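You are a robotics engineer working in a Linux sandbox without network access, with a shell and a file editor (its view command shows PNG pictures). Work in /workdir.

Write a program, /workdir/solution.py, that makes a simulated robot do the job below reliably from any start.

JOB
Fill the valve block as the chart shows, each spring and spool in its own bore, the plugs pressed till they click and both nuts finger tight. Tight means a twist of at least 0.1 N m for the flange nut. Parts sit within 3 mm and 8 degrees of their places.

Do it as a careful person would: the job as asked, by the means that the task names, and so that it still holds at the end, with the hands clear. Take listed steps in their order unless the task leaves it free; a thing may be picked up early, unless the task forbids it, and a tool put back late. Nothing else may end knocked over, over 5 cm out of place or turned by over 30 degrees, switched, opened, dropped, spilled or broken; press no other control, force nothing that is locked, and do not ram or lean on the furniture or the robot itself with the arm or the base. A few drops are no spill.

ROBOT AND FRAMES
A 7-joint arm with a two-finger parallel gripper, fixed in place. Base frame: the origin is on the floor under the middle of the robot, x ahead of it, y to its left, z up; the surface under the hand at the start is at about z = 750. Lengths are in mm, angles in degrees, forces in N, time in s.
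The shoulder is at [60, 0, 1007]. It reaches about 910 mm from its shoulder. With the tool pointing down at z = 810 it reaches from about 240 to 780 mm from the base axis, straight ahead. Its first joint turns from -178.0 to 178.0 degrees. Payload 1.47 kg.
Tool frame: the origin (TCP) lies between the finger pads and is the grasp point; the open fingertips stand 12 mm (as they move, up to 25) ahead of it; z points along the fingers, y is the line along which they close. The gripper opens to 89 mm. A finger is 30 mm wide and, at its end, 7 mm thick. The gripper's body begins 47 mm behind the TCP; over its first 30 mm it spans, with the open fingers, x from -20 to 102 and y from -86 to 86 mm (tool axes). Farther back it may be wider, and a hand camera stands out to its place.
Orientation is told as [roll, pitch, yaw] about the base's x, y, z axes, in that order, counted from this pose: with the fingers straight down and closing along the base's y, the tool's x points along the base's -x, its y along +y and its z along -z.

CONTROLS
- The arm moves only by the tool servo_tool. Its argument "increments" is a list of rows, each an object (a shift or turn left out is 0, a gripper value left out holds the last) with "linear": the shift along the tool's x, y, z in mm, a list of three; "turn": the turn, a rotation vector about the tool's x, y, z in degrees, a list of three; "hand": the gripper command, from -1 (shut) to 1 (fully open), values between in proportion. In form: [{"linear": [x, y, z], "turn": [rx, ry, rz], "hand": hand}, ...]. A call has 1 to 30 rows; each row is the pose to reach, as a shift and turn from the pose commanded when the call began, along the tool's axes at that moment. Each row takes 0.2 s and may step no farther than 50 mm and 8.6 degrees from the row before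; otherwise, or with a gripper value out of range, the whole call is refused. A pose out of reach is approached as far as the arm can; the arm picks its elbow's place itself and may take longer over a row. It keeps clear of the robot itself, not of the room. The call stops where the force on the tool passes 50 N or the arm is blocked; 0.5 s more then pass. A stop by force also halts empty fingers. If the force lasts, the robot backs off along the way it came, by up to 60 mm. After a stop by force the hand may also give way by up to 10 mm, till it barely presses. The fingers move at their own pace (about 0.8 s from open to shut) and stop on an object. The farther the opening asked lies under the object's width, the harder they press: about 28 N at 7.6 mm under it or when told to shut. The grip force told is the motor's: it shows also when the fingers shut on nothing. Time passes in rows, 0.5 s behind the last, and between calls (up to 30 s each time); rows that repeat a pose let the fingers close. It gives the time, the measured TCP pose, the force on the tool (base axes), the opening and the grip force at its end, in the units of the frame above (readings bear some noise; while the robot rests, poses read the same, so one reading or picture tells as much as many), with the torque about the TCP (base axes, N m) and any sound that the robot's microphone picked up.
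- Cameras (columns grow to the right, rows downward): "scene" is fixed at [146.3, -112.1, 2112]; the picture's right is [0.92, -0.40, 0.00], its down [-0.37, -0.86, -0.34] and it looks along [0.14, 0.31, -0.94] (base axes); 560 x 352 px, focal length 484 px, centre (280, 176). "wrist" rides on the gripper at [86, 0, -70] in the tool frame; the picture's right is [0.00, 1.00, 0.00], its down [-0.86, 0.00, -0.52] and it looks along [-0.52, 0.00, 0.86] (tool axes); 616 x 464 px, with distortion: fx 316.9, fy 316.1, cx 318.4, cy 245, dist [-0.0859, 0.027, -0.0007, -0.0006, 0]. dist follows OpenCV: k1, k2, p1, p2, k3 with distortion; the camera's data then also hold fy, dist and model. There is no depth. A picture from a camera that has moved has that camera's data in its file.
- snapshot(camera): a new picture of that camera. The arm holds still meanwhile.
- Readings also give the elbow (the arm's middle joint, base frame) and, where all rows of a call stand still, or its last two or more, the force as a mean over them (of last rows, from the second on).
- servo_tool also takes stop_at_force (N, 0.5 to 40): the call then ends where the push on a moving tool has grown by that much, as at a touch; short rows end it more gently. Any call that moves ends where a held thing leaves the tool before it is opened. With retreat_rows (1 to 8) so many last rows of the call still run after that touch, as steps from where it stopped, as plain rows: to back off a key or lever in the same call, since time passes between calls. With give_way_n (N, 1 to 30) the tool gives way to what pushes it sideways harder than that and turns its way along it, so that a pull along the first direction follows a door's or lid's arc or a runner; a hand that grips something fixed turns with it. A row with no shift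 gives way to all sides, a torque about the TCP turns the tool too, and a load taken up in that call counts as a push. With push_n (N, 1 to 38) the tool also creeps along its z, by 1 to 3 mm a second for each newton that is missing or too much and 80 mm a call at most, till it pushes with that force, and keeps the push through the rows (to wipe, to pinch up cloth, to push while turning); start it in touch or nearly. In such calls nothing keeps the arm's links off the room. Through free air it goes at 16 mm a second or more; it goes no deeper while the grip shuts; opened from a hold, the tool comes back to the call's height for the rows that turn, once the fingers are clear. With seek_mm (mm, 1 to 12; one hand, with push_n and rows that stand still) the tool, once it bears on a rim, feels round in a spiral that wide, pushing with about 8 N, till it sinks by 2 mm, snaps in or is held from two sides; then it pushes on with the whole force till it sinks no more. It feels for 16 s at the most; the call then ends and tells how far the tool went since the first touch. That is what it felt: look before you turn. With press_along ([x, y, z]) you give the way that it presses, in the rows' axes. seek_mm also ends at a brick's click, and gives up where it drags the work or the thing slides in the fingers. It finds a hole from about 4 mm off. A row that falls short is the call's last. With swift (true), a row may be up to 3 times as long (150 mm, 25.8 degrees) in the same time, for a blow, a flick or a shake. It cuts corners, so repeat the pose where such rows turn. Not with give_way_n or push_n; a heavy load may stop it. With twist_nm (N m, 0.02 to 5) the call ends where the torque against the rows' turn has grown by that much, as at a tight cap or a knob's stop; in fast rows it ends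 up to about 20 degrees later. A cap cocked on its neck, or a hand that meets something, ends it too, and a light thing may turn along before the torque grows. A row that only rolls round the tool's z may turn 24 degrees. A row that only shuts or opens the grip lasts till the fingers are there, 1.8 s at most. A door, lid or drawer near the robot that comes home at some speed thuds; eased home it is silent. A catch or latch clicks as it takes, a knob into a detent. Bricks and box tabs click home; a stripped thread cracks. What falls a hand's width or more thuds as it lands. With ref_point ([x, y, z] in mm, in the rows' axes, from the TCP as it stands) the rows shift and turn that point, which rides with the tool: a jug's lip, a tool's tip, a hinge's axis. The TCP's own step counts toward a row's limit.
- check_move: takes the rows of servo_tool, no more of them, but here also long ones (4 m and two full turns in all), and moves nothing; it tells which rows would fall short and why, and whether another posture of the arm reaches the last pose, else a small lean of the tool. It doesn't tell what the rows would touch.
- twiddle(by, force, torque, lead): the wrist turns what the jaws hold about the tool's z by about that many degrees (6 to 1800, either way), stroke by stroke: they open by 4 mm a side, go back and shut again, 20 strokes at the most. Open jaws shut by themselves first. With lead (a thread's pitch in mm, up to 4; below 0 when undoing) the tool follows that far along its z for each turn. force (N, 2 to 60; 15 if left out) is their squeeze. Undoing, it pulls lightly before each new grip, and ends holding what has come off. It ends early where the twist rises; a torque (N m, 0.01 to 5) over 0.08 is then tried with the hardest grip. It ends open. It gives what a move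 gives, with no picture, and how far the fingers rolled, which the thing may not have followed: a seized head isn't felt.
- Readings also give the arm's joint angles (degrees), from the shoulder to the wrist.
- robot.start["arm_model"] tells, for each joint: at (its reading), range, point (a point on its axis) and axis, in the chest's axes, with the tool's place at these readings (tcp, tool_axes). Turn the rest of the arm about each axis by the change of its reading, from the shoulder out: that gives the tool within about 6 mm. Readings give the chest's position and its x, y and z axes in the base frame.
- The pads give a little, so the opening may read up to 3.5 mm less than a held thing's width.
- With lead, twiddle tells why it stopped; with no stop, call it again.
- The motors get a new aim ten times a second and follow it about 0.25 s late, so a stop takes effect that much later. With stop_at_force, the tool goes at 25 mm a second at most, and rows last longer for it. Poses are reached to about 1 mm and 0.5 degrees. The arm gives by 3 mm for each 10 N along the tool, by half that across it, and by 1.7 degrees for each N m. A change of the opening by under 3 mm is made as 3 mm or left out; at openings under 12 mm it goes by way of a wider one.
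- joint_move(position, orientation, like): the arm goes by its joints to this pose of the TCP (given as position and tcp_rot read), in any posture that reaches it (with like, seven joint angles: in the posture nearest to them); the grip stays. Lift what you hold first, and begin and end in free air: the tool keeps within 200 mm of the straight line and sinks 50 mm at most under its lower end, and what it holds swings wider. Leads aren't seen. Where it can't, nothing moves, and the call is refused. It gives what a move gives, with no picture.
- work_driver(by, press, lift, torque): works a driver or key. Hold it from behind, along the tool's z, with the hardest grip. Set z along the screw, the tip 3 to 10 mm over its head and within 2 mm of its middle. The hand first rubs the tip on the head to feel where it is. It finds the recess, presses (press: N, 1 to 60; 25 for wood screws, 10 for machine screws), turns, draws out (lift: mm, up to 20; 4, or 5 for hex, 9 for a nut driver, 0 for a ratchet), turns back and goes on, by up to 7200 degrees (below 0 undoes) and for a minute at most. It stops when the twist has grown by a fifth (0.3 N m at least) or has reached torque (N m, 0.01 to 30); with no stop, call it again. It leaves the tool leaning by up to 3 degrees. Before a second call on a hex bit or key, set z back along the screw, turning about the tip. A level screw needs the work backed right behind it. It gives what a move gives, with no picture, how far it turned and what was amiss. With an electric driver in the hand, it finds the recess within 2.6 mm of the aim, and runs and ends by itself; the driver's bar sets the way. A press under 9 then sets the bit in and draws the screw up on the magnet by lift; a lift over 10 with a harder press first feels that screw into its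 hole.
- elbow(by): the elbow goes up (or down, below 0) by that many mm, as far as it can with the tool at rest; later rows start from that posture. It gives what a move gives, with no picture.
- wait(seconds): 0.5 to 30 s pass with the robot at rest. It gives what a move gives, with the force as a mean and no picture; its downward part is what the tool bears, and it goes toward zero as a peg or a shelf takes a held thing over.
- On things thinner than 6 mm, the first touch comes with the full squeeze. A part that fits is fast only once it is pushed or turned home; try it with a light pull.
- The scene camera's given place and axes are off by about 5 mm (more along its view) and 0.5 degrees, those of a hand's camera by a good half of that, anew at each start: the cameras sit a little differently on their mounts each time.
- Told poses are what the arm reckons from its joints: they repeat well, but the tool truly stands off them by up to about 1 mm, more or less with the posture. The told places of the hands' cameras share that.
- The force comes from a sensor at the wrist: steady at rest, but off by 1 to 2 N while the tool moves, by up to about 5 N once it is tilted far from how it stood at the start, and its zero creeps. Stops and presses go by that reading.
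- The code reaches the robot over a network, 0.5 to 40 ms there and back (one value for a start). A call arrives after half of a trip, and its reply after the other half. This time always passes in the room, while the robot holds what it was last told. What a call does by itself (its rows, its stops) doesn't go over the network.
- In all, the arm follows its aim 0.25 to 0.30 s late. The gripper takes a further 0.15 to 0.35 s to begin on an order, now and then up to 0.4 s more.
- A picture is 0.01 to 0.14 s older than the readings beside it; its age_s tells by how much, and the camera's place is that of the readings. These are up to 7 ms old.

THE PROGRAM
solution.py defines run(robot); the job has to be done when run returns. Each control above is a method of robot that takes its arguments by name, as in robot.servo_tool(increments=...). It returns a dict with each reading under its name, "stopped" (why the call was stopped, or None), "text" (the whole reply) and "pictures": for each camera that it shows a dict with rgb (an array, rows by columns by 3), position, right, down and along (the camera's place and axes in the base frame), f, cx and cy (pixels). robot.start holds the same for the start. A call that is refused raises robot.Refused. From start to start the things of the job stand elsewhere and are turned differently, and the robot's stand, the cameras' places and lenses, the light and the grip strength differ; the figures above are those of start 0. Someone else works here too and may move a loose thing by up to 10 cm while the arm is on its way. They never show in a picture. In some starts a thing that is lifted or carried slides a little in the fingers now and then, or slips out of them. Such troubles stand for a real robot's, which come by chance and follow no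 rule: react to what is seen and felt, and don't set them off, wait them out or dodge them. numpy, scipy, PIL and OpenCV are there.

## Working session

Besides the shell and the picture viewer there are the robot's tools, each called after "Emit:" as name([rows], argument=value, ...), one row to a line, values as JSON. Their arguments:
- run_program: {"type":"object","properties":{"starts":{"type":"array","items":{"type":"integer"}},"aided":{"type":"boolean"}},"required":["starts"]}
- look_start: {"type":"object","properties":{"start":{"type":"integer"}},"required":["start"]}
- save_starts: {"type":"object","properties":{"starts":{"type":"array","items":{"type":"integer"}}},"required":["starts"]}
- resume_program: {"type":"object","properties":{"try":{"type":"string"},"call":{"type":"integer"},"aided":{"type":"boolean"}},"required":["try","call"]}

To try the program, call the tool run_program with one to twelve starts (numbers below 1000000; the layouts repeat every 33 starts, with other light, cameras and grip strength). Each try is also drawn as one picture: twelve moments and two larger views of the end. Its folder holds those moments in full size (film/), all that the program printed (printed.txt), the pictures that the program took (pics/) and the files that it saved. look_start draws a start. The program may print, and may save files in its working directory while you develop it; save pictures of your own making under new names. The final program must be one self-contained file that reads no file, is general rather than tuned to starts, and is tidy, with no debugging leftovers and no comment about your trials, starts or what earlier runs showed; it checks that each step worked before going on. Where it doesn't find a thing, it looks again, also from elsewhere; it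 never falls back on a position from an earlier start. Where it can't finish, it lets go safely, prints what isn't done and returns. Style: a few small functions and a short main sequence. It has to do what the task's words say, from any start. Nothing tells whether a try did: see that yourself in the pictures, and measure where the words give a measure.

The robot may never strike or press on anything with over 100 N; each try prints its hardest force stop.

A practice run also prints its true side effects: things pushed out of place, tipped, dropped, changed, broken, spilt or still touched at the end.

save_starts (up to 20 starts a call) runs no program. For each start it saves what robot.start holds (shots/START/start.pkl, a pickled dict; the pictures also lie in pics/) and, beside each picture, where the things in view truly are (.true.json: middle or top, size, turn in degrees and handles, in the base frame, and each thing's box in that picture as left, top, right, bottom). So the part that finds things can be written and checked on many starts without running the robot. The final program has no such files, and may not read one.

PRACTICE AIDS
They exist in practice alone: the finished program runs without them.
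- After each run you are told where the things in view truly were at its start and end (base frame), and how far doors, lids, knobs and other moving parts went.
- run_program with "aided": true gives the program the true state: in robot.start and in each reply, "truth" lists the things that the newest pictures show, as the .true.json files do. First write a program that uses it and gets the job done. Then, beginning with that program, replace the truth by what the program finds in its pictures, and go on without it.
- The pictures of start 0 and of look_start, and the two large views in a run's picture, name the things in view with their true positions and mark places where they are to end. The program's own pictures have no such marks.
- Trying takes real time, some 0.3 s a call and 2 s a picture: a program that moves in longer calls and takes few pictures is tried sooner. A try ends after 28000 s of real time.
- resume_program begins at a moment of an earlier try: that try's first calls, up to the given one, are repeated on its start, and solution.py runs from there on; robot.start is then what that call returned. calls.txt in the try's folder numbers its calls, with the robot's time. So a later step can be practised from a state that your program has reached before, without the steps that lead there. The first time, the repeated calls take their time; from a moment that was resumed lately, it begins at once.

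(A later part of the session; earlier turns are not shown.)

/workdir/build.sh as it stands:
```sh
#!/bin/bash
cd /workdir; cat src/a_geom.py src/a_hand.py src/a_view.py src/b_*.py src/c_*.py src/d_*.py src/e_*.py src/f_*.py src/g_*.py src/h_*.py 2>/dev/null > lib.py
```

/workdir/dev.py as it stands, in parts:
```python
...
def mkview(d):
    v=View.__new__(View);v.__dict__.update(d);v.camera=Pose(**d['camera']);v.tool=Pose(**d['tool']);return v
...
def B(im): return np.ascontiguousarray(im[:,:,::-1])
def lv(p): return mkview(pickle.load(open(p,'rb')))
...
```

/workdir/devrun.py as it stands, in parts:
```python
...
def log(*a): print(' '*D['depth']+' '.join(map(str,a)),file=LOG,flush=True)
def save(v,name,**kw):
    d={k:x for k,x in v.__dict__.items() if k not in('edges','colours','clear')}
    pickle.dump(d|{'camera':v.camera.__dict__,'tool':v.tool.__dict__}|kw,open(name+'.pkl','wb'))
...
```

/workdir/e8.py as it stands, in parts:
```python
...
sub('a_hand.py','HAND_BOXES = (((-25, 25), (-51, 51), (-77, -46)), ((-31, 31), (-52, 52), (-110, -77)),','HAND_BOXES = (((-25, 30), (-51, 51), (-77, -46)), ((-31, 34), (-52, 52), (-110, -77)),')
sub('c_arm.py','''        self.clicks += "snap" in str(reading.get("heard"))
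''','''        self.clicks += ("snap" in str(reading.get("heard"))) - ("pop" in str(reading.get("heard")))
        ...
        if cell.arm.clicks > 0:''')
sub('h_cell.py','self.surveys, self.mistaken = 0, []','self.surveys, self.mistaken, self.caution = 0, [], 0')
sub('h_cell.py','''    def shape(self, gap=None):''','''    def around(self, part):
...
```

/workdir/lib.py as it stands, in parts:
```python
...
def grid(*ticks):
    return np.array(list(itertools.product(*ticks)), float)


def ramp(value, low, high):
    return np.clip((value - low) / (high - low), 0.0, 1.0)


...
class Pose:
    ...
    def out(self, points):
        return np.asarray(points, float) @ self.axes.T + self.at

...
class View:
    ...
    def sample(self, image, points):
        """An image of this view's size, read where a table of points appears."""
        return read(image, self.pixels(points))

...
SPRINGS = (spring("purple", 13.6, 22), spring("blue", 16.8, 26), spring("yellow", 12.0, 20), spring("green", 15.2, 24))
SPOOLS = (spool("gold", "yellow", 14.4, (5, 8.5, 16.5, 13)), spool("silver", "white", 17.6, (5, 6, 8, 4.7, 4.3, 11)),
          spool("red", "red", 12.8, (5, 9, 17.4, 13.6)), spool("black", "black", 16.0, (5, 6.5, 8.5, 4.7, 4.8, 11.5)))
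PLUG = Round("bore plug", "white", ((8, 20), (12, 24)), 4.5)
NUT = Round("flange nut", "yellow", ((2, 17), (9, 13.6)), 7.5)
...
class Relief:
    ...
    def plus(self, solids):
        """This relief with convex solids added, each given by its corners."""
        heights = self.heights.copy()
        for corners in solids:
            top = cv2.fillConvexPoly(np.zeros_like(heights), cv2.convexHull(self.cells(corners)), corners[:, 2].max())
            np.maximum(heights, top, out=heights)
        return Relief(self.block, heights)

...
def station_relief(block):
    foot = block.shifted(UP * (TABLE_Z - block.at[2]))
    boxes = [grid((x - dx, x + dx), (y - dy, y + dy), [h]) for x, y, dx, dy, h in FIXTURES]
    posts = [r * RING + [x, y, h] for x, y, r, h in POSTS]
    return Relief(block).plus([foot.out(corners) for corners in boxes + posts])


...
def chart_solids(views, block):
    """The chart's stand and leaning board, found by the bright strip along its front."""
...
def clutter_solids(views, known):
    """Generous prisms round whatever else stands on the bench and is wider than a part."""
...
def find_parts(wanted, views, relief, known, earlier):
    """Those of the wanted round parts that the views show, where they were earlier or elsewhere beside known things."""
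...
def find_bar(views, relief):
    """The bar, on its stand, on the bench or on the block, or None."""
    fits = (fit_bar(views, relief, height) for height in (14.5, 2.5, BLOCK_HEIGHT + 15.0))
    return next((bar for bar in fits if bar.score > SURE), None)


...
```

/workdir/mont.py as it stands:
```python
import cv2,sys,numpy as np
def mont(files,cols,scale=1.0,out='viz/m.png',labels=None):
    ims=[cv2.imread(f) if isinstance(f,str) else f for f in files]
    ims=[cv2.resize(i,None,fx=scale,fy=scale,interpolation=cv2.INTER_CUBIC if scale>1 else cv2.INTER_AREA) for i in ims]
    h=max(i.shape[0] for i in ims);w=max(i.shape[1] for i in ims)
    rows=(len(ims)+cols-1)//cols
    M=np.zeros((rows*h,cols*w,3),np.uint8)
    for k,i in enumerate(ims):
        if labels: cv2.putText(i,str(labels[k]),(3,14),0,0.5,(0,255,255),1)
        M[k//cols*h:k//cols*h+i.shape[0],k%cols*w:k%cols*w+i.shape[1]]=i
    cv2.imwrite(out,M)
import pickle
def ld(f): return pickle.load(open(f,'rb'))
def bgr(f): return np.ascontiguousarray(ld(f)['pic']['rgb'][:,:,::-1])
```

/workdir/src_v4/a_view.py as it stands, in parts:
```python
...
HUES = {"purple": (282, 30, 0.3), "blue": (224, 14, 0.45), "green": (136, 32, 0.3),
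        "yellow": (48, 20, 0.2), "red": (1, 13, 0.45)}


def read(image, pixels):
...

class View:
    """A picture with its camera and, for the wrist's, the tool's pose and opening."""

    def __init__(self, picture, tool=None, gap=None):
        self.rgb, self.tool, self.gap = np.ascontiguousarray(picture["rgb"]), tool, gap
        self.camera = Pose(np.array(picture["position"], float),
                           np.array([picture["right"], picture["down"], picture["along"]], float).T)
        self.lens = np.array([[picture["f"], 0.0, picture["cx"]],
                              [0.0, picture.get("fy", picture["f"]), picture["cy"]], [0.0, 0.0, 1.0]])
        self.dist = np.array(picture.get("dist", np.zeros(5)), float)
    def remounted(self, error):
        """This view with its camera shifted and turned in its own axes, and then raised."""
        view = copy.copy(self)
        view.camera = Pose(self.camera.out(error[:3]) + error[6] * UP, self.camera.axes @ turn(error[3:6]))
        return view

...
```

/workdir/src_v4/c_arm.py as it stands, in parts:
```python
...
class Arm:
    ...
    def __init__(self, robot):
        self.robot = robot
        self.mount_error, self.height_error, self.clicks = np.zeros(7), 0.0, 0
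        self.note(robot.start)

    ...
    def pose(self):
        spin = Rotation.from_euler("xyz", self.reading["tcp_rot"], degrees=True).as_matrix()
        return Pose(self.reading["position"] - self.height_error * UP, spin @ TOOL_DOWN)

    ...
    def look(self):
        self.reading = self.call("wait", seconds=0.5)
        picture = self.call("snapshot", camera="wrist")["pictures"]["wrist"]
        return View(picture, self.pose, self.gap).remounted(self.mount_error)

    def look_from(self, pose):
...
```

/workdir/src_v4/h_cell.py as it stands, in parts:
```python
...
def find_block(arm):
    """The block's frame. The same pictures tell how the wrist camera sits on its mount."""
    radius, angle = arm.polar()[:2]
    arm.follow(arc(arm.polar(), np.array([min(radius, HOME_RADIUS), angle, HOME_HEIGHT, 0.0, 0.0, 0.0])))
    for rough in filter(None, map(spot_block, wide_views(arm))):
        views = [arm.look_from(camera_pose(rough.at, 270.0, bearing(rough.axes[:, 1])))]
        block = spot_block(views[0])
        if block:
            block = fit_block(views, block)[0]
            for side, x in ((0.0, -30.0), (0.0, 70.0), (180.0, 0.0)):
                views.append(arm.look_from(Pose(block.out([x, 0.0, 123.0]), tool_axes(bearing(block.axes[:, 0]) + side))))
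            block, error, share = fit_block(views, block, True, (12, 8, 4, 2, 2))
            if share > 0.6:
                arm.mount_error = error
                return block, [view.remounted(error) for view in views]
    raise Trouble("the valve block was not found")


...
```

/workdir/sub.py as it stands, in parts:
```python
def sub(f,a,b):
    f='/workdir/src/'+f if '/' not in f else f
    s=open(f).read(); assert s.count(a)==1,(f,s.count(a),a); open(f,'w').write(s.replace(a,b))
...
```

View /workdir/m.png

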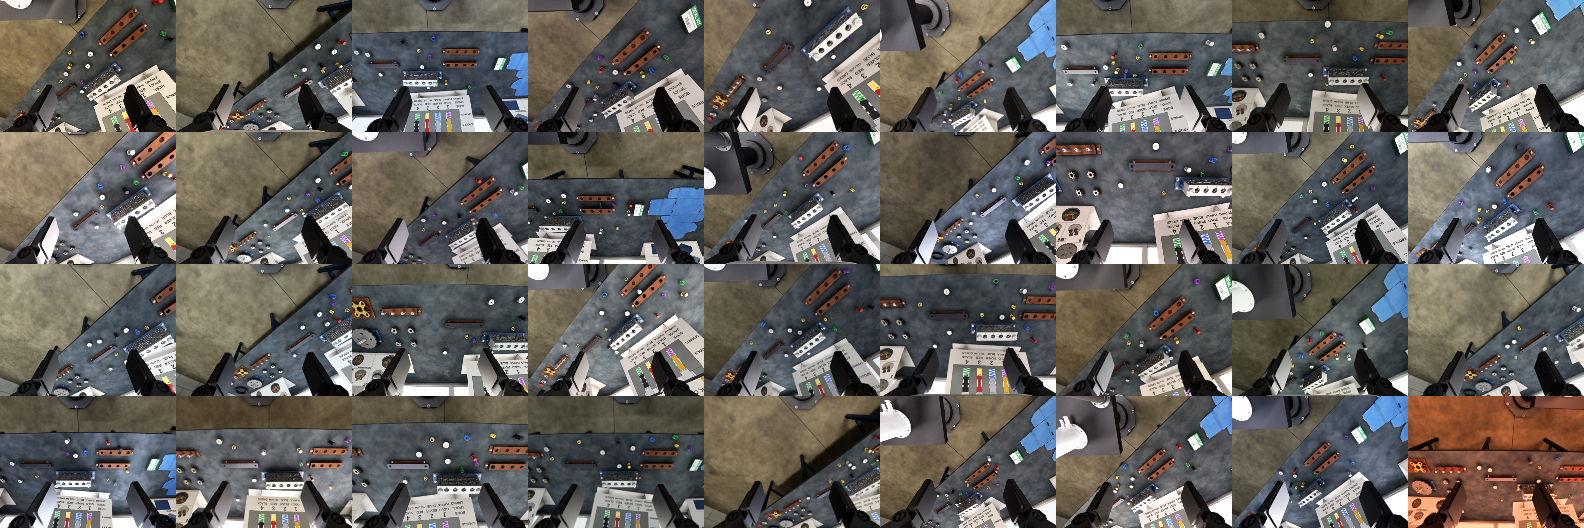

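Emit:
save_starts(starts=[1000,1001,1002,1003,1004,1005,1006,1007,1008,1009,1010,1011,1012,1013,1014,1015,1016,1017,1018,1019])

```text
shots/1000: start.pkl, pics/000_scene.true.json, pics/000_wrist.true.json
shots/1001: start.pkl, pics/000_scene.true.json, pics/000_wrist.true.json
shots/1002: start.pkl, pics/000_scene.true.json, pics/000_wrist.true.json
shots/1003: start.pkl, pics/000_scene.true.json, pics/000_wrist.true.json
shots/1004: start.pkl, pics/000_scene.true.json, pics/000_wrist.true.json
shots/1005: start.pkl, pics/000_scene.true.json, pics/000_wrist.true.json
shots/1006: start.pkl, pics/000_scene.true.json, pics/000_wrist.true.json
shots/1007: start.pkl, pics/000_scene.true.json, pics/000_wrist.true.json
shots/1008: start.pkl, pics/000_scene.true.json, pics/000_wrist.true.json
shots/1009: start.pkl, pics/000_scene.true.json, pics/000_wrist.true.json
shots/1010: start.pkl, pics/000_scene.true.json, pics/000_wrist.true.json
shots/1011: start.pkl, pics/000_scene.true.json, pics/000_wrist.true.json
shots/1012: start.pkl, pics/000_scene.true.json, pics/000_wrist.true.json
shots/1013: start.pkl, pics/000_scene.true.json, pics/000_wrist.true.json
shots/1014: start.pkl, pics/000_scene.true.json, pics/000_wrist.true.json
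shots/1015: start.pkl, pics/000_scene.true.json, pics/000_wrist.true.json
shots/1016: start.pkl, pics/000_scene.true.json, pics/000_wrist.true.json
shots/1017: start.pkl, pics/000_scene.true.json, pics/000_wrist.true.json
shots/1018: start.pkl, pics/000_scene.true.json, pics/000_wrist.true.json
shots/1019: start.pkl, pics/000_scene.true.json, pics/000_wrist.true.json
```

```bash
ls /workdir/shots | wc -l; df -h /workdir | tail -1
```

```text
56
/dev/vda        252G   17G   65G  21% /
```

Emit:
save_starts(starts=[1020,1021,1022,1023,1024,1025,1026,1027,1028,1029,1030,1031,1032,1033,1034,1035,1036,1037,1038,1039])

```text
shots/1020: start.pkl, pics/000_scene.true.json, pics/000_wrist.true.json
shots/1021: start.pkl, pics/000_scene.true.json, pics/000_wrist.true.json
shots/1022: start.pkl, pics/000_scene.true.json, pics/000_wrist.true.json
shots/1023: start.pkl, pics/000_scene.true.json, pics/000_wrist.true.json
shots/1024: start.pkl, pics/000_scene.true.json, pics/000_wrist.true.json
shots/1025: start.pkl, pics/000_scene.true.json, pics/000_wrist.true.json
shots/1026: start.pkl, pics/000_scene.true.json, pics/000_wrist.true.json
shots/1027: start.pkl, pics/000_scene.true.json, pics/000_wrist.true.json
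shots/1028: start.pkl, pics/000_scene.true.json, pics/000_wrist.true.json
shots/1029: start.pkl, pics/000_scene.true.json, pics/000_wrist.true.json
shots/1030: start.pkl, pics/000_scene.true.json, pics/000_wrist.true.json
shots/1031: start.pkl, pics/000_scene.true.json, pics/000_wrist.true.json
shots/1032: start.pkl, pics/000_scene.true.json, pics/000_wrist.true.json
shots/1033: start.pkl, pics/000_scene.true.json, pics/000_wrist.true.json
shots/1034: start.pkl, pics/000_scene.true.json, pics/000_wrist.true.json
shots/1035: start.pkl, pics/000_scene.true.json, pics/000_wrist.true.json
shots/1036: start.pkl, pics/000_scene.true.json, pics/000_wrist.true.json
shots/1037: start.pkl, pics/000_scene.true.json, pics/000_wrist.true.json
shots/1038: start.pkl, pics/000_scene.true.json, pics/000_wrist.true.json
shots/1039: start.pkl, pics/000_scene.true.json, pics/000_wrist.true.json
```

Emit:
save_starts(starts=[1040,1041,1042,1043,1044,1045,1046,1047,1048,1049,1050,1051,1052,1053,1054,1055,1056,1057,1058,1059])

```text
shots/1040: start.pkl, pics/000_scene.true.json, pics/000_wrist.true.json
shots/1041: start.pkl, pics/000_scene.true.json, pics/000_wrist.true.json
shots/1042: start.pkl, pics/000_scene.true.json, pics/000_wrist.true.json
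shots/1043: start.pkl, pics/000_scene.true.json, pics/000_wrist.true.json
shots/1044: start.pkl, pics/000_scene.true.json, pics/000_wrist.true.json
shots/1045: start.pkl, pics/000_scene.true.json, pics/000_wrist.true.json
shots/1046: start.pkl, pics/000_scene.true.json, pics/000_wrist.true.json
shots/1047: start.pkl, pics/000_scene.true.json, pics/000_wrist.true.json
shots/1048: start.pkl, pics/000_scene.true.json, pics/000_wrist.true.json
shots/1049: start.pkl, pics/000_scene.true.json, pics/000_wrist.true.json
shots/1050: start.pkl, pics/000_scene.true.json, pics/000_wrist.true.json
shots/1051: start.pkl, pics/000_scene.true.json, pics/000_wrist.true.json
shots/1052: start.pkl, pics/000_scene.true.json, pics/000_wrist.true.json
shots/1053: start.pkl, pics/000_scene.true.json, pics/000_wrist.true.json
shots/1054: start.pkl, pics/000_scene.true.json, pics/000_wrist.true.json
shots/1055: start.pkl, pics/000_scene.true.json, pics/000_wrist.true.json
shots/1056: start.pkl, pics/000_scene.true.json, pics/000_wrist.true.json
shots/1057: start.pkl, pics/000_scene.true.json, pics/000_wrist.true.json
shots/1058: start.pkl, pics/000_scene.true.json, pics/000_wrist.true.json
shots/1059: start.pkl, pics/000_scene.true.json, pics/000_wrist.true.json
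```

Emit:
save_starts(starts=[1060,1061,1062,1063,1064,1065,1066,1067,1068,1069,1070,1071,1072,1073,1074,1075,1076,1077,1078,1079])

```text
shots/1060: start.pkl, pics/000_scene.true.json, pics/000_wrist.true.json
shots/1061: start.pkl, pics/000_scene.true.json, pics/000_wrist.true.json
shots/1062: start.pkl, pics/000_scene.true.json, pics/000_wrist.true.json
shots/1063: start.pkl, pics/000_scene.true.json, pics/000_wrist.true.json
shots/1064: start.pkl, pics/000_scene.true.json, pics/000_wrist.true.json
shots/1065: start.pkl, pics/000_scene.true.json, pics/000_wrist.true.json
shots/1066: start.pkl, pics/000_scene.true.json, pics/000_wrist.true.json
shots/1067: start.pkl, pics/000_scene.true.json, pics/000_wrist.true.json
shots/1068: start.pkl, pics/000_scene.true.json, pics/000_wrist.true.json
shots/1069: start.pkl, pics/000_scene.true.json, pics/000_wrist.true.json
shots/1070: start.pkl, pics/000_scene.true.json, pics/000_wrist.true.json
shots/1071: start.pkl, pics/000_scene.true.json, pics/000_wrist.true.json
shots/1072: start.pkl, pics/000_scene.true.json, pics/000_wrist.true.json
shots/1073: start.pkl, pics/000_scene.true.json, pics/000_wrist.true.json
shots/1074: start.pkl, pics/000_scene.true.json, pics/000_wrist.true.json
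shots/1075: start.pkl, pics/000_scene.true.json, pics/000_wrist.true.json
shots/1076: start.pkl, pics/000_scene.true.json, pics/000_wrist.true.json
shots/1077: start.pkl, pics/000_scene.true.json, pics/000_wrist.true.json
shots/1078: start.pkl, pics/000_scene.true.json, pics/000_wrist.true.json
shots/1079: start.pkl, pics/000_scene.true.json, pics/000_wrist.true.json
```

Emit:
save_starts(starts=[1080,1081,1082,1083,1084,1085,1086,1087,1088,1089,1090,1091,1092,1093,1094,1095,1096,1097,1098,1099])

```text
shots/1080: start.pkl, pics/000_scene.true.json, pics/000_wrist.true.json
shots/1081: start.pkl, pics/000_scene.true.json, pics/000_wrist.true.json
shots/1082: start.pkl, pics/000_scene.true.json, pics/000_wrist.true.json
shots/1083: start.pkl, pics/000_scene.true.json, pics/000_wrist.true.json
shots/1084: start.pkl, pics/000_scene.true.json, pics/000_wrist.true.json
shots/1085: start.pkl, pics/000_scene.true.json, pics/000_wrist.true.json
shots/1086: start.pkl, pics/000_scene.true.json, pics/000_wrist.true.json
shots/1087: start.pkl, pics/000_scene.true.json, pics/000_wrist.true.json
shots/1088: start.pkl, pics/000_scene.true.json, pics/000_wrist.true.json
shots/1089: start.pkl, pics/000_scene.true.json, pics/000_wrist.true.json
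shots/1090: start.pkl, pics/000_scene.true.json, pics/000_wrist.true.json
shots/1091: start.pkl, pics/000_scene.true.json, pics/000_wrist.true.json
shots/1092: start.pkl, pics/000_scene.true.json, pics/000_wrist.true.json
shots/1093: start.pkl, pics/000_scene.true.json, pics/000_wrist.true.json
shots/1094: start.pkl, pics/000_scene.true.json, pics/000_wrist.true.json
shots/1095: start.pkl, pics/000_scene.true.json, pics/000_wrist.true.json
shots/1096: start.pkl, pics/000_scene.true.json, pics/000_wrist.true.json
shots/1097: start.pkl, pics/000_scene.true.json, pics/000_wrist.true.json
shots/1098: start.pkl, pics/000_scene.true.json, pics/000_wrist.true.json
shots/1099: start.pkl, pics/000_scene.true.json, pics/000_wrist.true.json
```

Emit:
save_starts(starts=[1100,1101,1102,1103,1104,1105,1106,1107,1108,1109,1110,1111,1112,1113,1114,1115,1116,1117,1118,1119])

```text
shots/1100: start.pkl, pics/000_scene.true.json, pics/000_wrist.true.json
shots/1101: start.pkl, pics/000_scene.true.json, pics/000_wrist.true.json
shots/1102: start.pkl, pics/000_scene.true.json, pics/000_wrist.true.json
shots/1103: start.pkl, pics/000_scene.true.json, pics/000_wrist.true.json
shots/1104: start.pkl, pics/000_scene.true.json, pics/000_wrist.true.json
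shots/1105: start.pkl, pics/000_scene.true.json, pics/000_wrist.true.json
shots/1106: start.pkl, pics/000_scene.true.json, pics/000_wrist.true.json
shots/1107: start.pkl, pics/000_scene.true.json, pics/000_wrist.true.json
shots/1108: start.pkl, pics/000_scene.true.json, pics/000_wrist.true.json
shots/1109: start.pkl, pics/000_scene.true.json, pics/000_wrist.true.json
shots/1110: start.pkl, pics/000_scene.true.json, pics/000_wrist.true.json
shots/1111: start.pkl, pics/000_scene.true.json, pics/000_wrist.true.json
shots/1112: start.pkl, pics/000_scene.true.json, pics/000_wrist.true.json
shots/1113: start.pkl, pics/000_scene.true.json, pics/000_wrist.true.json
shots/1114: start.pkl, pics/000_scene.true.json, pics/000_wrist.true.json
shots/1115: start.pkl, pics/000_scene.true.json, pics/000_wrist.true.json
shots/1116: start.pkl, pics/000_scene.true.json, pics/000_wrist.true.json
shots/1117: start.pkl, pics/000_scene.true.json, pics/000_wrist.true.json
shots/1118: start.pkl, pics/000_scene.true.json, pics/000_wrist.true.json
shots/1119: start.pkl, pics/000_scene.true.json, pics/000_wrist.true.json
```

```bash
cd /workdir && cat > t58.py <<'EOF'
import glob,sys,numpy as np,cv2
from PIL import Image
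ids=sorted(int(d.split('/')[1]) for d in glob.glob('shots/*'))
for cam in ('wrist','scene'):
    rows=[]
    for i in ids:
        im=np.array(Image.open(glob.glob(f'shots/{i}/pics/*{cam}.png')[0]).convert('RGB')).astype(np.float32)
        m=np.median(np.log(im+4)-np.log(im[...,1:2]+4),(0,1));g=im.mean(2)
        hf=g-cv2.GaussianBlur(g,(0,0),1.0)
        rows.append((m[0],m[2],np.median(g),np.median(abs(hf)),np.percentile(abs(hf),99.5)))
    a=np.array(rows);np.set_printoptions(precision=2,suppress=True)
    print(cam,len(a));print(np.percentile(a,[0,3,50,97,100],axis=0))
    o=np.argsort(-np.hypot(*(a[:,:2]-np.median(a[:,:2],0)).T))[:7]
    for j in o: print('  ',ids[j],a[j])
    if cam=='wrist':
        pick=list(o[:6])+[a[:,2].argmin(),a[:,2].argmax(),a[:,3].argmax(),a[:,4].argmin()]
        ims=[cv2.putText(cv2.resize(np.array(Image.open(glob.glob(f'shots/{ids[j]}/pics/*wrist.png')[0]).convert('RGB')),(308,232)),str(ids[j]),(4,20),0,0.7,(0,255,0),2) for j in pick]
        Image.fromarray(np.vstack([np.hstack(ims[:5]),np.hstack(ims[5:])])).save('m.png')
EOF
python t58.py
```

```text
wrist 156
[[ -0.17  -0.3   57.67   0.46  13.23]
 [ -0.08  -0.22  65.22   0.54  15.32]
 [  0.     0.    84.33   0.86  32.7 ]
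 [  0.11   0.11 110.47   1.4   58.06]
 [  0.53   0.14 126.33   1.5   62.32]]
   35 [ 0.53 -0.3  86.33  0.68 23.97]
   1075 [ 0.11 -0.25 83.67  0.68 19.04]
   31 [ 0.11 -0.24 91.    0.64 14.77]
   1054 [ 0.13 -0.22 74.    0.79 34.71]
   1028 [  0.11  -0.23 108.67   1.5   36.94]
   1067 [ 0.08 -0.23 96.67  1.06 38.98]
   1074 [  0.12  -0.21 103.33   0.79  36.91]
scene 156
[[ -0.09  -0.1   38.67   0.55  31.52]
 [ -0.07  -0.05  45.42   0.6   39.1 ]
 [  0.     0.    64.33   0.92  61.83]
 [  0.05   0.08  94.8    1.56 101.65]
 [  0.08   0.15 102.33   1.69 108.55]]
   1106 [-0.07  0.15 73.    1.19 43.58]
   1114 [ 0.08 -0.09 57.67  0.97 82.55]
   1005 [-0.09  0.08 56.    0.62 53.8 ]
   1058 [ 0.02 -0.1  76.67  1.35 64.14]
   1042 [-0.02  0.11 47.67  1.17 55.19]
   34 [-0.07  0.07 69.67  0.85 80.21]
   6 [-0.09  0.04 69.67  0.84 79.95]
```

View /workdir/m.png

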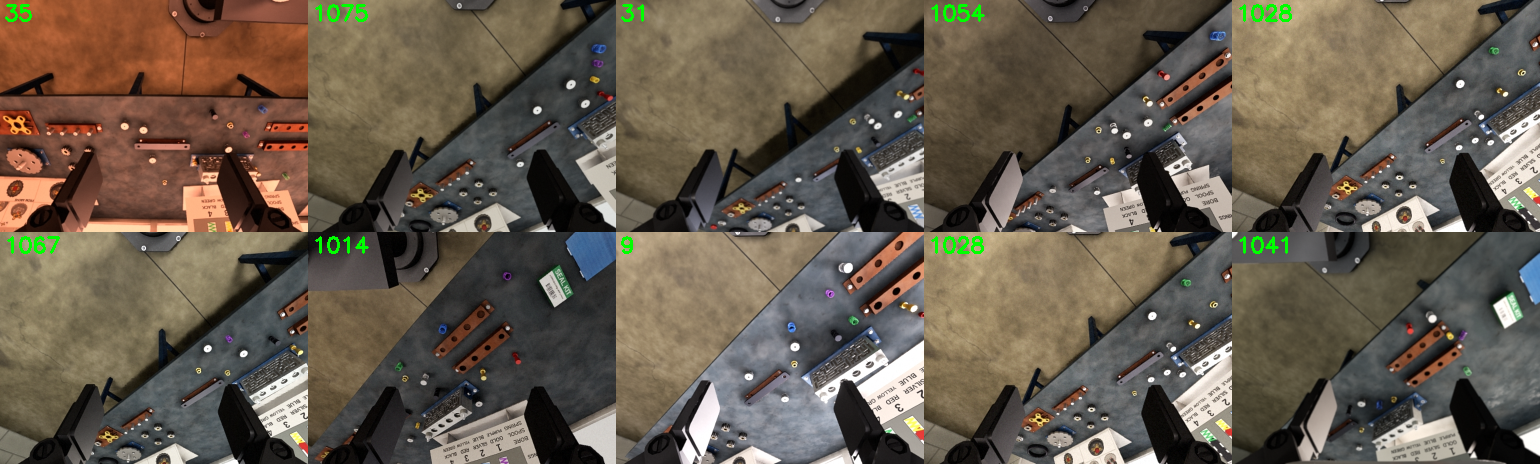

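```bash
cd /workdir; cat > t59.py <<'EOF'
from dev import *
for run in ('042_start35','042_start200','037_start101','042_start26','040_start7'):
    fs=sorted(glob.glob(f'runs/{run}/v*.pkl'));b=Pose(**pickle.load(open(fs[6],'rb'))['block'])
    print(run)
    for i in (0,1,3,4,8):
        v=lv(fs[i]);rgb=v.rgb.astype(np.float32)
        face=np.median(v.sample(rgb,b.out(grid(np.arange(-60.,61,4),(-19,-18,17,18,19),[0]))[None])[0],0)
        med=np.median(rgb[v.clear>0],0)
        print('  ',i,'face',face,'median',med,np.log(med/med[1]).round(2))
fs=sorted(glob.glob('runs/042_start35/v*.pkl'))
for i in (0,8):
    v=lv(fs[i]);p=cv2.blur(v.rgb,(3,3))[:140].reshape(-1,3).astype(float)
    print([(g,*np.median(p[abs(p[:,1]-g)<3][:,[0,2]],0).astype(int).tolist()) for g in range(20,230,15) if (abs(p[:,1]-g)<3).sum()>30])
EOF
python t59.py; cat t8.py | head -30
```

```text
042_start35
   0 face [255.    218.645 170.018] median [127.  82.  65.] [ 0.44  0.   -0.23]
   1 face [255.    228.617 178.125] median [141.  90.  66.] [ 0.45  0.   -0.31]
   3 face [254.988 216.479 168.5  ] median [128.  83.  64.] [ 0.43  0.   -0.26]
   4 face [254.85  227.5   179.281] median [126.  81.  61.] [ 0.44  0.   -0.28]
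   8 face [254.625 228.074 178.199] median [151.  97.  74.] [ 0.44  0.   -0.27]
042_start200
   0 face [230.469 234.477 236.203] median [ 89.  99. 107.] [-0.11  0.    0.08]
   1 face [247.629 251.312 252.812] median [ 91.  99. 103.] [-0.08  0.    0.04]
   3 face [235.039 240.9   242.52 ] median [ 87.  97. 102.] [-0.11  0.    0.05]
   4 face [234.199 237.809 237.973] median [77. 85. 89.] [-0.1   0.    0.05]
   8 face [224.594 228.87  230.172] median [ 90.  97. 103.] [-0.07  0.    0.06]
037_start101
   0 face [240.    229.07  218.393] median [85. 89. 80.] [-0.05  0.   -0.11]
   1 face [251.422 240.281 229.105] median [81. 82. 80.] [-0.01  0.   -0.02]
   3 face [230.055 219.143 209.832] median [78. 79. 76.] [-0.01  0.   -0.04]
   4 face [254.375 254.15  245.938] median [89. 90. 86.] [-0.01  0.   -0.05]
   8 face [254.531 250.953 238.838] median [89. 91. 88.] [-0.02  0.   -0.03]
042_start26
   0 face [251.869 250.5   248.781] median [ 85.  94. 100.] [-0.1   0.    0.06]
   1 face [249.756 248.27  246.363] median [ 87.  95. 101.] [-0.09  0.    0.06]
   3 face [254.67  254.625 254.204] median [ 95. 105. 110.] [-0.1   0.    0.05]
   4 face [254.918 254.933 254.781] median [82. 92. 98.] [-0.12  0.    0.06]
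   8 face [253.281 251.903 250.281] median [ 92.  99. 105.] [-0.07  0.    0.06]
040_start7
   0 face [183.336 179.669 171.969] median [64. 64. 63.] [ 0.    0.   -0.02]
   1 face [192.473 189.09  180.172] median [63. 65. 62.] [-0.03  0.   -0.05]
   3 face [196.777 193.047 183.676] median [70. 72. 70.] [-0.03  0.   -0.03]
   4 face [190.561 187.831 180.375] median [64. 65. 61.] [-0.02  0.   -0.06]
   8 face [225.375 221.344 210.762] median [63. 64. 64.] [-0.02  0.    0.  ]
[(35, 66, 22), (50, 81, 37), (65, 101, 52), (80, 119, 65), (95, 145, 76), (110, 182, 76), (125, 201, 90), (140, 217, 103), (155, 231, 116), (170, 247, 128), (185, 255, 136), (200, 255, 153), (215, 255, 164)]
[(35, 77, 19), (50, 102, 29), (65, 131, 43), (80, 122, 64), (95, 162, 64), (110, 182, 76), (125, 196, 90), (140, 212, 103), (155, 225, 114), (170, 244, 126), (185, 255, 137), (200, 255, 146)]
from dev import *
import time,sys
from multiprocessing import Pool
cv2.setNumThreads(1)
W=[*SPRINGS,*SPOOLS,*[PLUG]*4,NUT,NUT]
def job(i):
    vs,b,T=survey(spath(i));t0=time.time();vs=vs[4:]+vs[:1]
    R=station_relief(b);R=R.plus(chart_solids(vs,b))
    R=R.plus(clutter_solids(vs,R));bar=find_bar(vs,R);F=[bar]+find_parts(W,vs,R,[bar],[])
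    o=[]
    for f in F:
        t=min([t for t in T if t['name']==f.kind.name],key=lambda t:np.linalg.norm(f.pose.at-t['centre']))
        d=f.pose.at-t['centre'];tilt=np.degrees(np.arccos(f.axis[2].clip(-1,1)))
        if np.linalg.norm(d[:2])>3 or abs(d[2])>4 or abs(tilt-t['tilt'])>5 or f.score<0.55 or tilt>5: o.append(f"{f.kind.name} s{f.score:.2f} d{d.round(1)} tilt{tilt:.0f}/{t['tilt']} yaw{bearing(b.axes.T@f.axis):.0f}")

    return f"{i} n{len(F)} {time.time()-t0:.0f}s "+'; '.join(o)
if __name__=='__main__':
    for r in Pool(2).map(job,[int(a) for a in sys.argv[1:]] or range(33),1): print(r)
```

```bash
cd /workdir && python - <<'EOF'
from sub import *
sub('a_view.py','''        "yellow": (48, 20, 0.2), "red": (1, 13, 0.45)}
''','''        "yellow": (48, 20, 0.2), "red": (1, 13, 0.45)}
BENCH_TINT = np.array([0.93, 1.0, 1.05])
''')
sub('a_view.py','''class View:
''','''def colour_cast(views):
    """The factors by which a camera tints its pictures of the bench, as far as they are worth undoing."""
    tint = np.log((np.median(np.vstack([view.rgb[view.clear > 0] for view in views]), 0) + 1.0) / BENCH_TINT)
    return np.exp((tint - np.median(tint)) * ramp(np.ptp(tint), 0.15, 0.3))


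def balanced(rgb, cast):
    """A picture without its colour cast. A channel that was cut off at white is taken to be the brightest."""
    even = rgb / cast
    even += ramp(rgb, 246.0, 253.0) * (even.max(2, keepdims=True) - even)
    return even.clip(0, 255).round().astype(np.uint8)


class View:
''')
sub('c_arm.py','''        self.mount_error, self.height_error, self.clicks = np.zeros(7), 0.0, 0
''','''        self.mount_error, self.cast, self.height_error, self.clicks = np.zeros(7), np.ones(3), 0.0, 0
''')
sub('c_arm.py','''        return View(picture, self.pose, self.gap).remounted(self.mount_error)
''','''        picture = dict(picture, rgb=balanced(picture["rgb"], self.cast))
        return View(picture, self.pose, self.gap).remounted(self.mount_error)
''')
sub('h_cell.py','''The same pictures tell how the wrist camera sits on its mount."""''','''The same pictures tell how the wrist camera sits on its mount and how it tints."""''')
sub('h_cell.py','''                arm.mount_error = error
''','''                arm.mount_error, arm.cast = error, colour_cast(views)
''')
EOF
./build.sh; cat > t60.py <<'EOF'
from dev import *
import time,sys
from multiprocessing import Pool
cv2.setNumThreads(1)
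W=[*SPRINGS,*SPOOLS,*[PLUG]*4,NUT,NUT]
def job(a):
    run,gain=a
    fs=sorted(glob.glob(f'runs/{run}/v*.pkl'));ds=[pickle.load(open(f,'rb')) for f in fs[:12]];vs=[mkview(d) for d in ds]
    b=Pose(**ds[6]['block']);T=[t for d in ds for t in d['truth']]
    for v in vs: v.rgb=(v.rgb*np.array(gain)).clip(0,255).astype(np.uint8)
    cast=colour_cast(vs[:4]);vs=vs[4:]
    for v in vs: v.rgb=balanced(v.rgb,cast)
    if run=='042_start35': cv2.imwrite('m.png',B(np.hstack([vs[0].rgb,vs[4].rgb])))
    R=station_relief(b);R=R.plus(chart_solids(vs,b))
    R=R.plus(clutter_solids(vs,R));bar=find_bar(vs,R);F=[bar]+find_parts(W,vs,R,[bar],[])
    o=[]
    for f in F:
        c=[t for t in T if t['name']==f.kind.name]
        d=min((np.linalg.norm(f.pose.at-t['centre']) for t in c),default=-1)
        if d>4 or d<0 or f.score<0.55: o.append(f"{f.kind.name} s{f.score:.2f} d{d:.0f}")
    return f"{a} cast {cast.round(2)} n{len(F)} "+'; '.join(o)
if __name__=='__main__':
    G=[(1,1,1),(1.6,1,.72),(.7,1,1.6),(.8,1.3,.8),(1.25,1,.85)]
    for r in Pool(2).map(job,[('042_start35',(1,1,1))]+[(r,g) for r in ('042_start26','040_start19','037_start101') for g in G],1): print(r)
EOF
export OMP_NUM_THREADS=1 OPENBLAS_NUM_THREADS=1; timeout 570 python t60.py
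```

```text
multiprocessing.pool.RemoteTraceback: 
"""
Traceback (most recent call last):
  File "/workdir/t60.py", line 15, in job
    R=R.plus(clutter_solids(vs,R));bar=find_bar(vs,R);F=[bar]+find_parts(W,vs,R,[bar],[])
                                                              ~~~~~~~~~~^^^^^^^^^^^^^^^^^
  File "/workdir/lib.py", line 869, in find_parts
    if all(np.linalg.norm((at - part.pose.at)[:2]) > 12.0 for part in known + sure)]
       ~~~^^^^^^^^^^^^^^^^^^^^^^^^^^^^^^^^^^^^^^^^^^^^^^^^^^^^^^^^^^^^^^^^^^^^^^^^^
  File "/workdir/lib.py", line 869, in <genexpr>
    if all(np.linalg.norm((at - part.pose.at)[:2]) > 12.0 for part in known + sure)]
                                ^^^^^^^^^
AttributeError: 'NoneType' object has no attribute 'pose'
"""

The above exception was the direct cause of the following exception:

Traceback (most recent call last):
  File "/workdir/t60.py", line 24, in <module>
    for r in Pool(2).map(job,[('042_start35',(1,1,1))]+[(r,g) for r in ('042_start26','040_start19','037_start101') for g in G],1): print(r)
             ~~~~~~~~~~~^^^^^^^^^^^^^^^^^^^^^^^^^^^^^^^^^^^^^^^^^^^^^^^^^^^^^^^^^^^^^^^^^^^^^^^^^^^^^^^^^^^^^^^^^^^^^^^^^^^^^^^^^^
AttributeError: 'NoneType' object has no attribute 'pose'
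```

View /workdir/m.png

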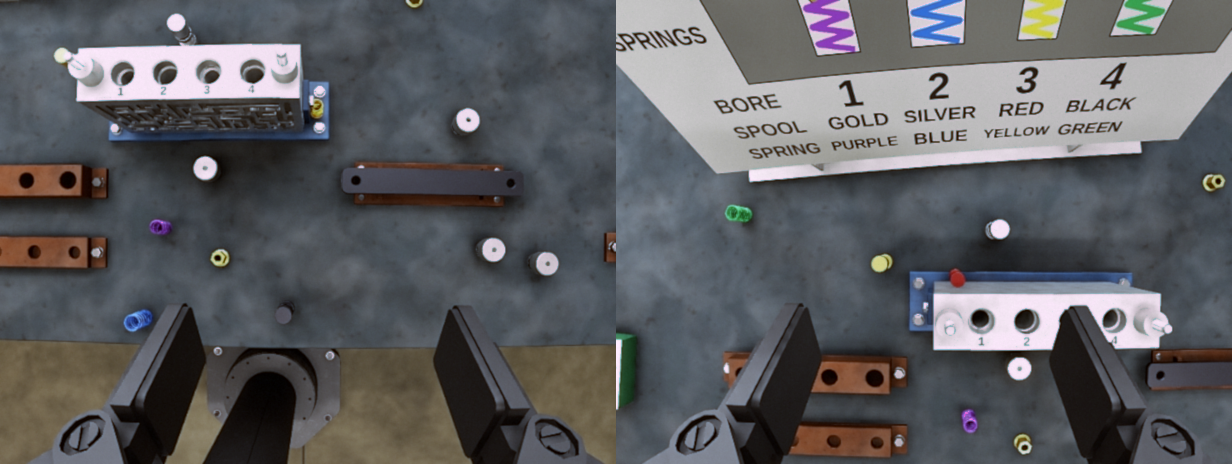

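```bash
cd /workdir && sed -i 's/bar=find_bar(vs,R);F=\[bar\]+find_parts(W,vs,R,\[bar\],\[\])/bar=list(filter(None,[find_bar(vs,R)]));F=bar+find_parts(W,vs,R,bar,[])/; s/Pool(2).map(/Pool(2).imap(/; s/print(r)/print(r,flush=True)/; s/n{len(F)} "/n{len(F)} bar{len(bar)} "/' t60.py; export OMP_NUM_THREADS=1 OPENBLAS_NUM_THREADS=1; timeout 570 python t60.py | cut -c1-220
```

```text
('042_start35', (1, 1, 1)) cast [1.66 1.   0.73] n15 bar1 gold spool s0.48 d4
('042_start26', (1, 1, 1)) cast [1. 1. 1.] n15 bar1 
('042_start26', (1.6, 1, 0.72)) cast [1.53 1.   0.72] n15 bar1 gold spool s0.54 d2
('042_start26', (0.7, 1, 1.6)) cast [0.67 1.   1.61] n14 bar0 gold spool s0.48 d2
('042_start26', (0.8, 1.3, 0.8)) cast [0.95 1.6  1.  ] n15 bar1 
('042_start26', (1.25, 1, 0.85)) cast [1.21 1.   0.86] n15 bar1 
('040_start19', (1, 1, 1)) cast [1. 1. 1.] n15 bar1 
('040_start19', (1.6, 1, 0.72)) cast [1.51 1.   0.74] n15 bar1 
('040_start19', (0.7, 1, 1.6)) cast [0.66 1.   1.65] n15 bar1 
('040_start19', (0.8, 1.3, 0.8)) cast [0.92 1.57 1.  ] n15 bar1 
('040_start19', (1.25, 1, 0.85)) cast [1.18 1.   0.87] n15 bar1 
('037_start101', (1, 1, 1)) cast [1.   1.   0.99] n15 bar1 blue spring s0.54 d5; red spool s0.49 d3; black spool s0.77 d4; bore plug s0.54 d1; flange nut s0.51 d2
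('037_start101', (1.6, 1, 0.72)) cast [1.68 1.   0.65] n15 bar1 blue spring s0.57 d5; red spool s0.48 d3; bore plug s0.53 d1; flange nut s0.53 d2
('037_start101', (0.7, 1, 1.6)) cast [0.74 1.   1.43] n15 bar1 blue spring s0.54 d5; red spool s0.48 d3; bore plug s0.53 d1; flange nut s0.53 d2
('037_start101', (0.8, 1.3, 0.8)) cast [1.   1.53 0.86] n15 bar1 blue spring s0.57 d5; red spool s0.47 d4; bore plug s0.53 d1; flange nut s0.54 d2
('037_start101', (1.25, 1, 0.85)) cast [1.32 1.   0.77] n15 bar1 blue spring s0.57 d5; red spool s0.48 d3; bore plug s0.53 d1; flange nut s0.54 d2
```

```bash
cd /workdir && ./build.sh && cp lib.py solution.py && cp lib.py final_v5.py && python -c "import solution" && md5sum solution.py && diff final_v4.py solution.py | grep -c '^[<>]'
```

```text
85cdad2d4303690671e87e718e0e3b46  solution.py
31
```

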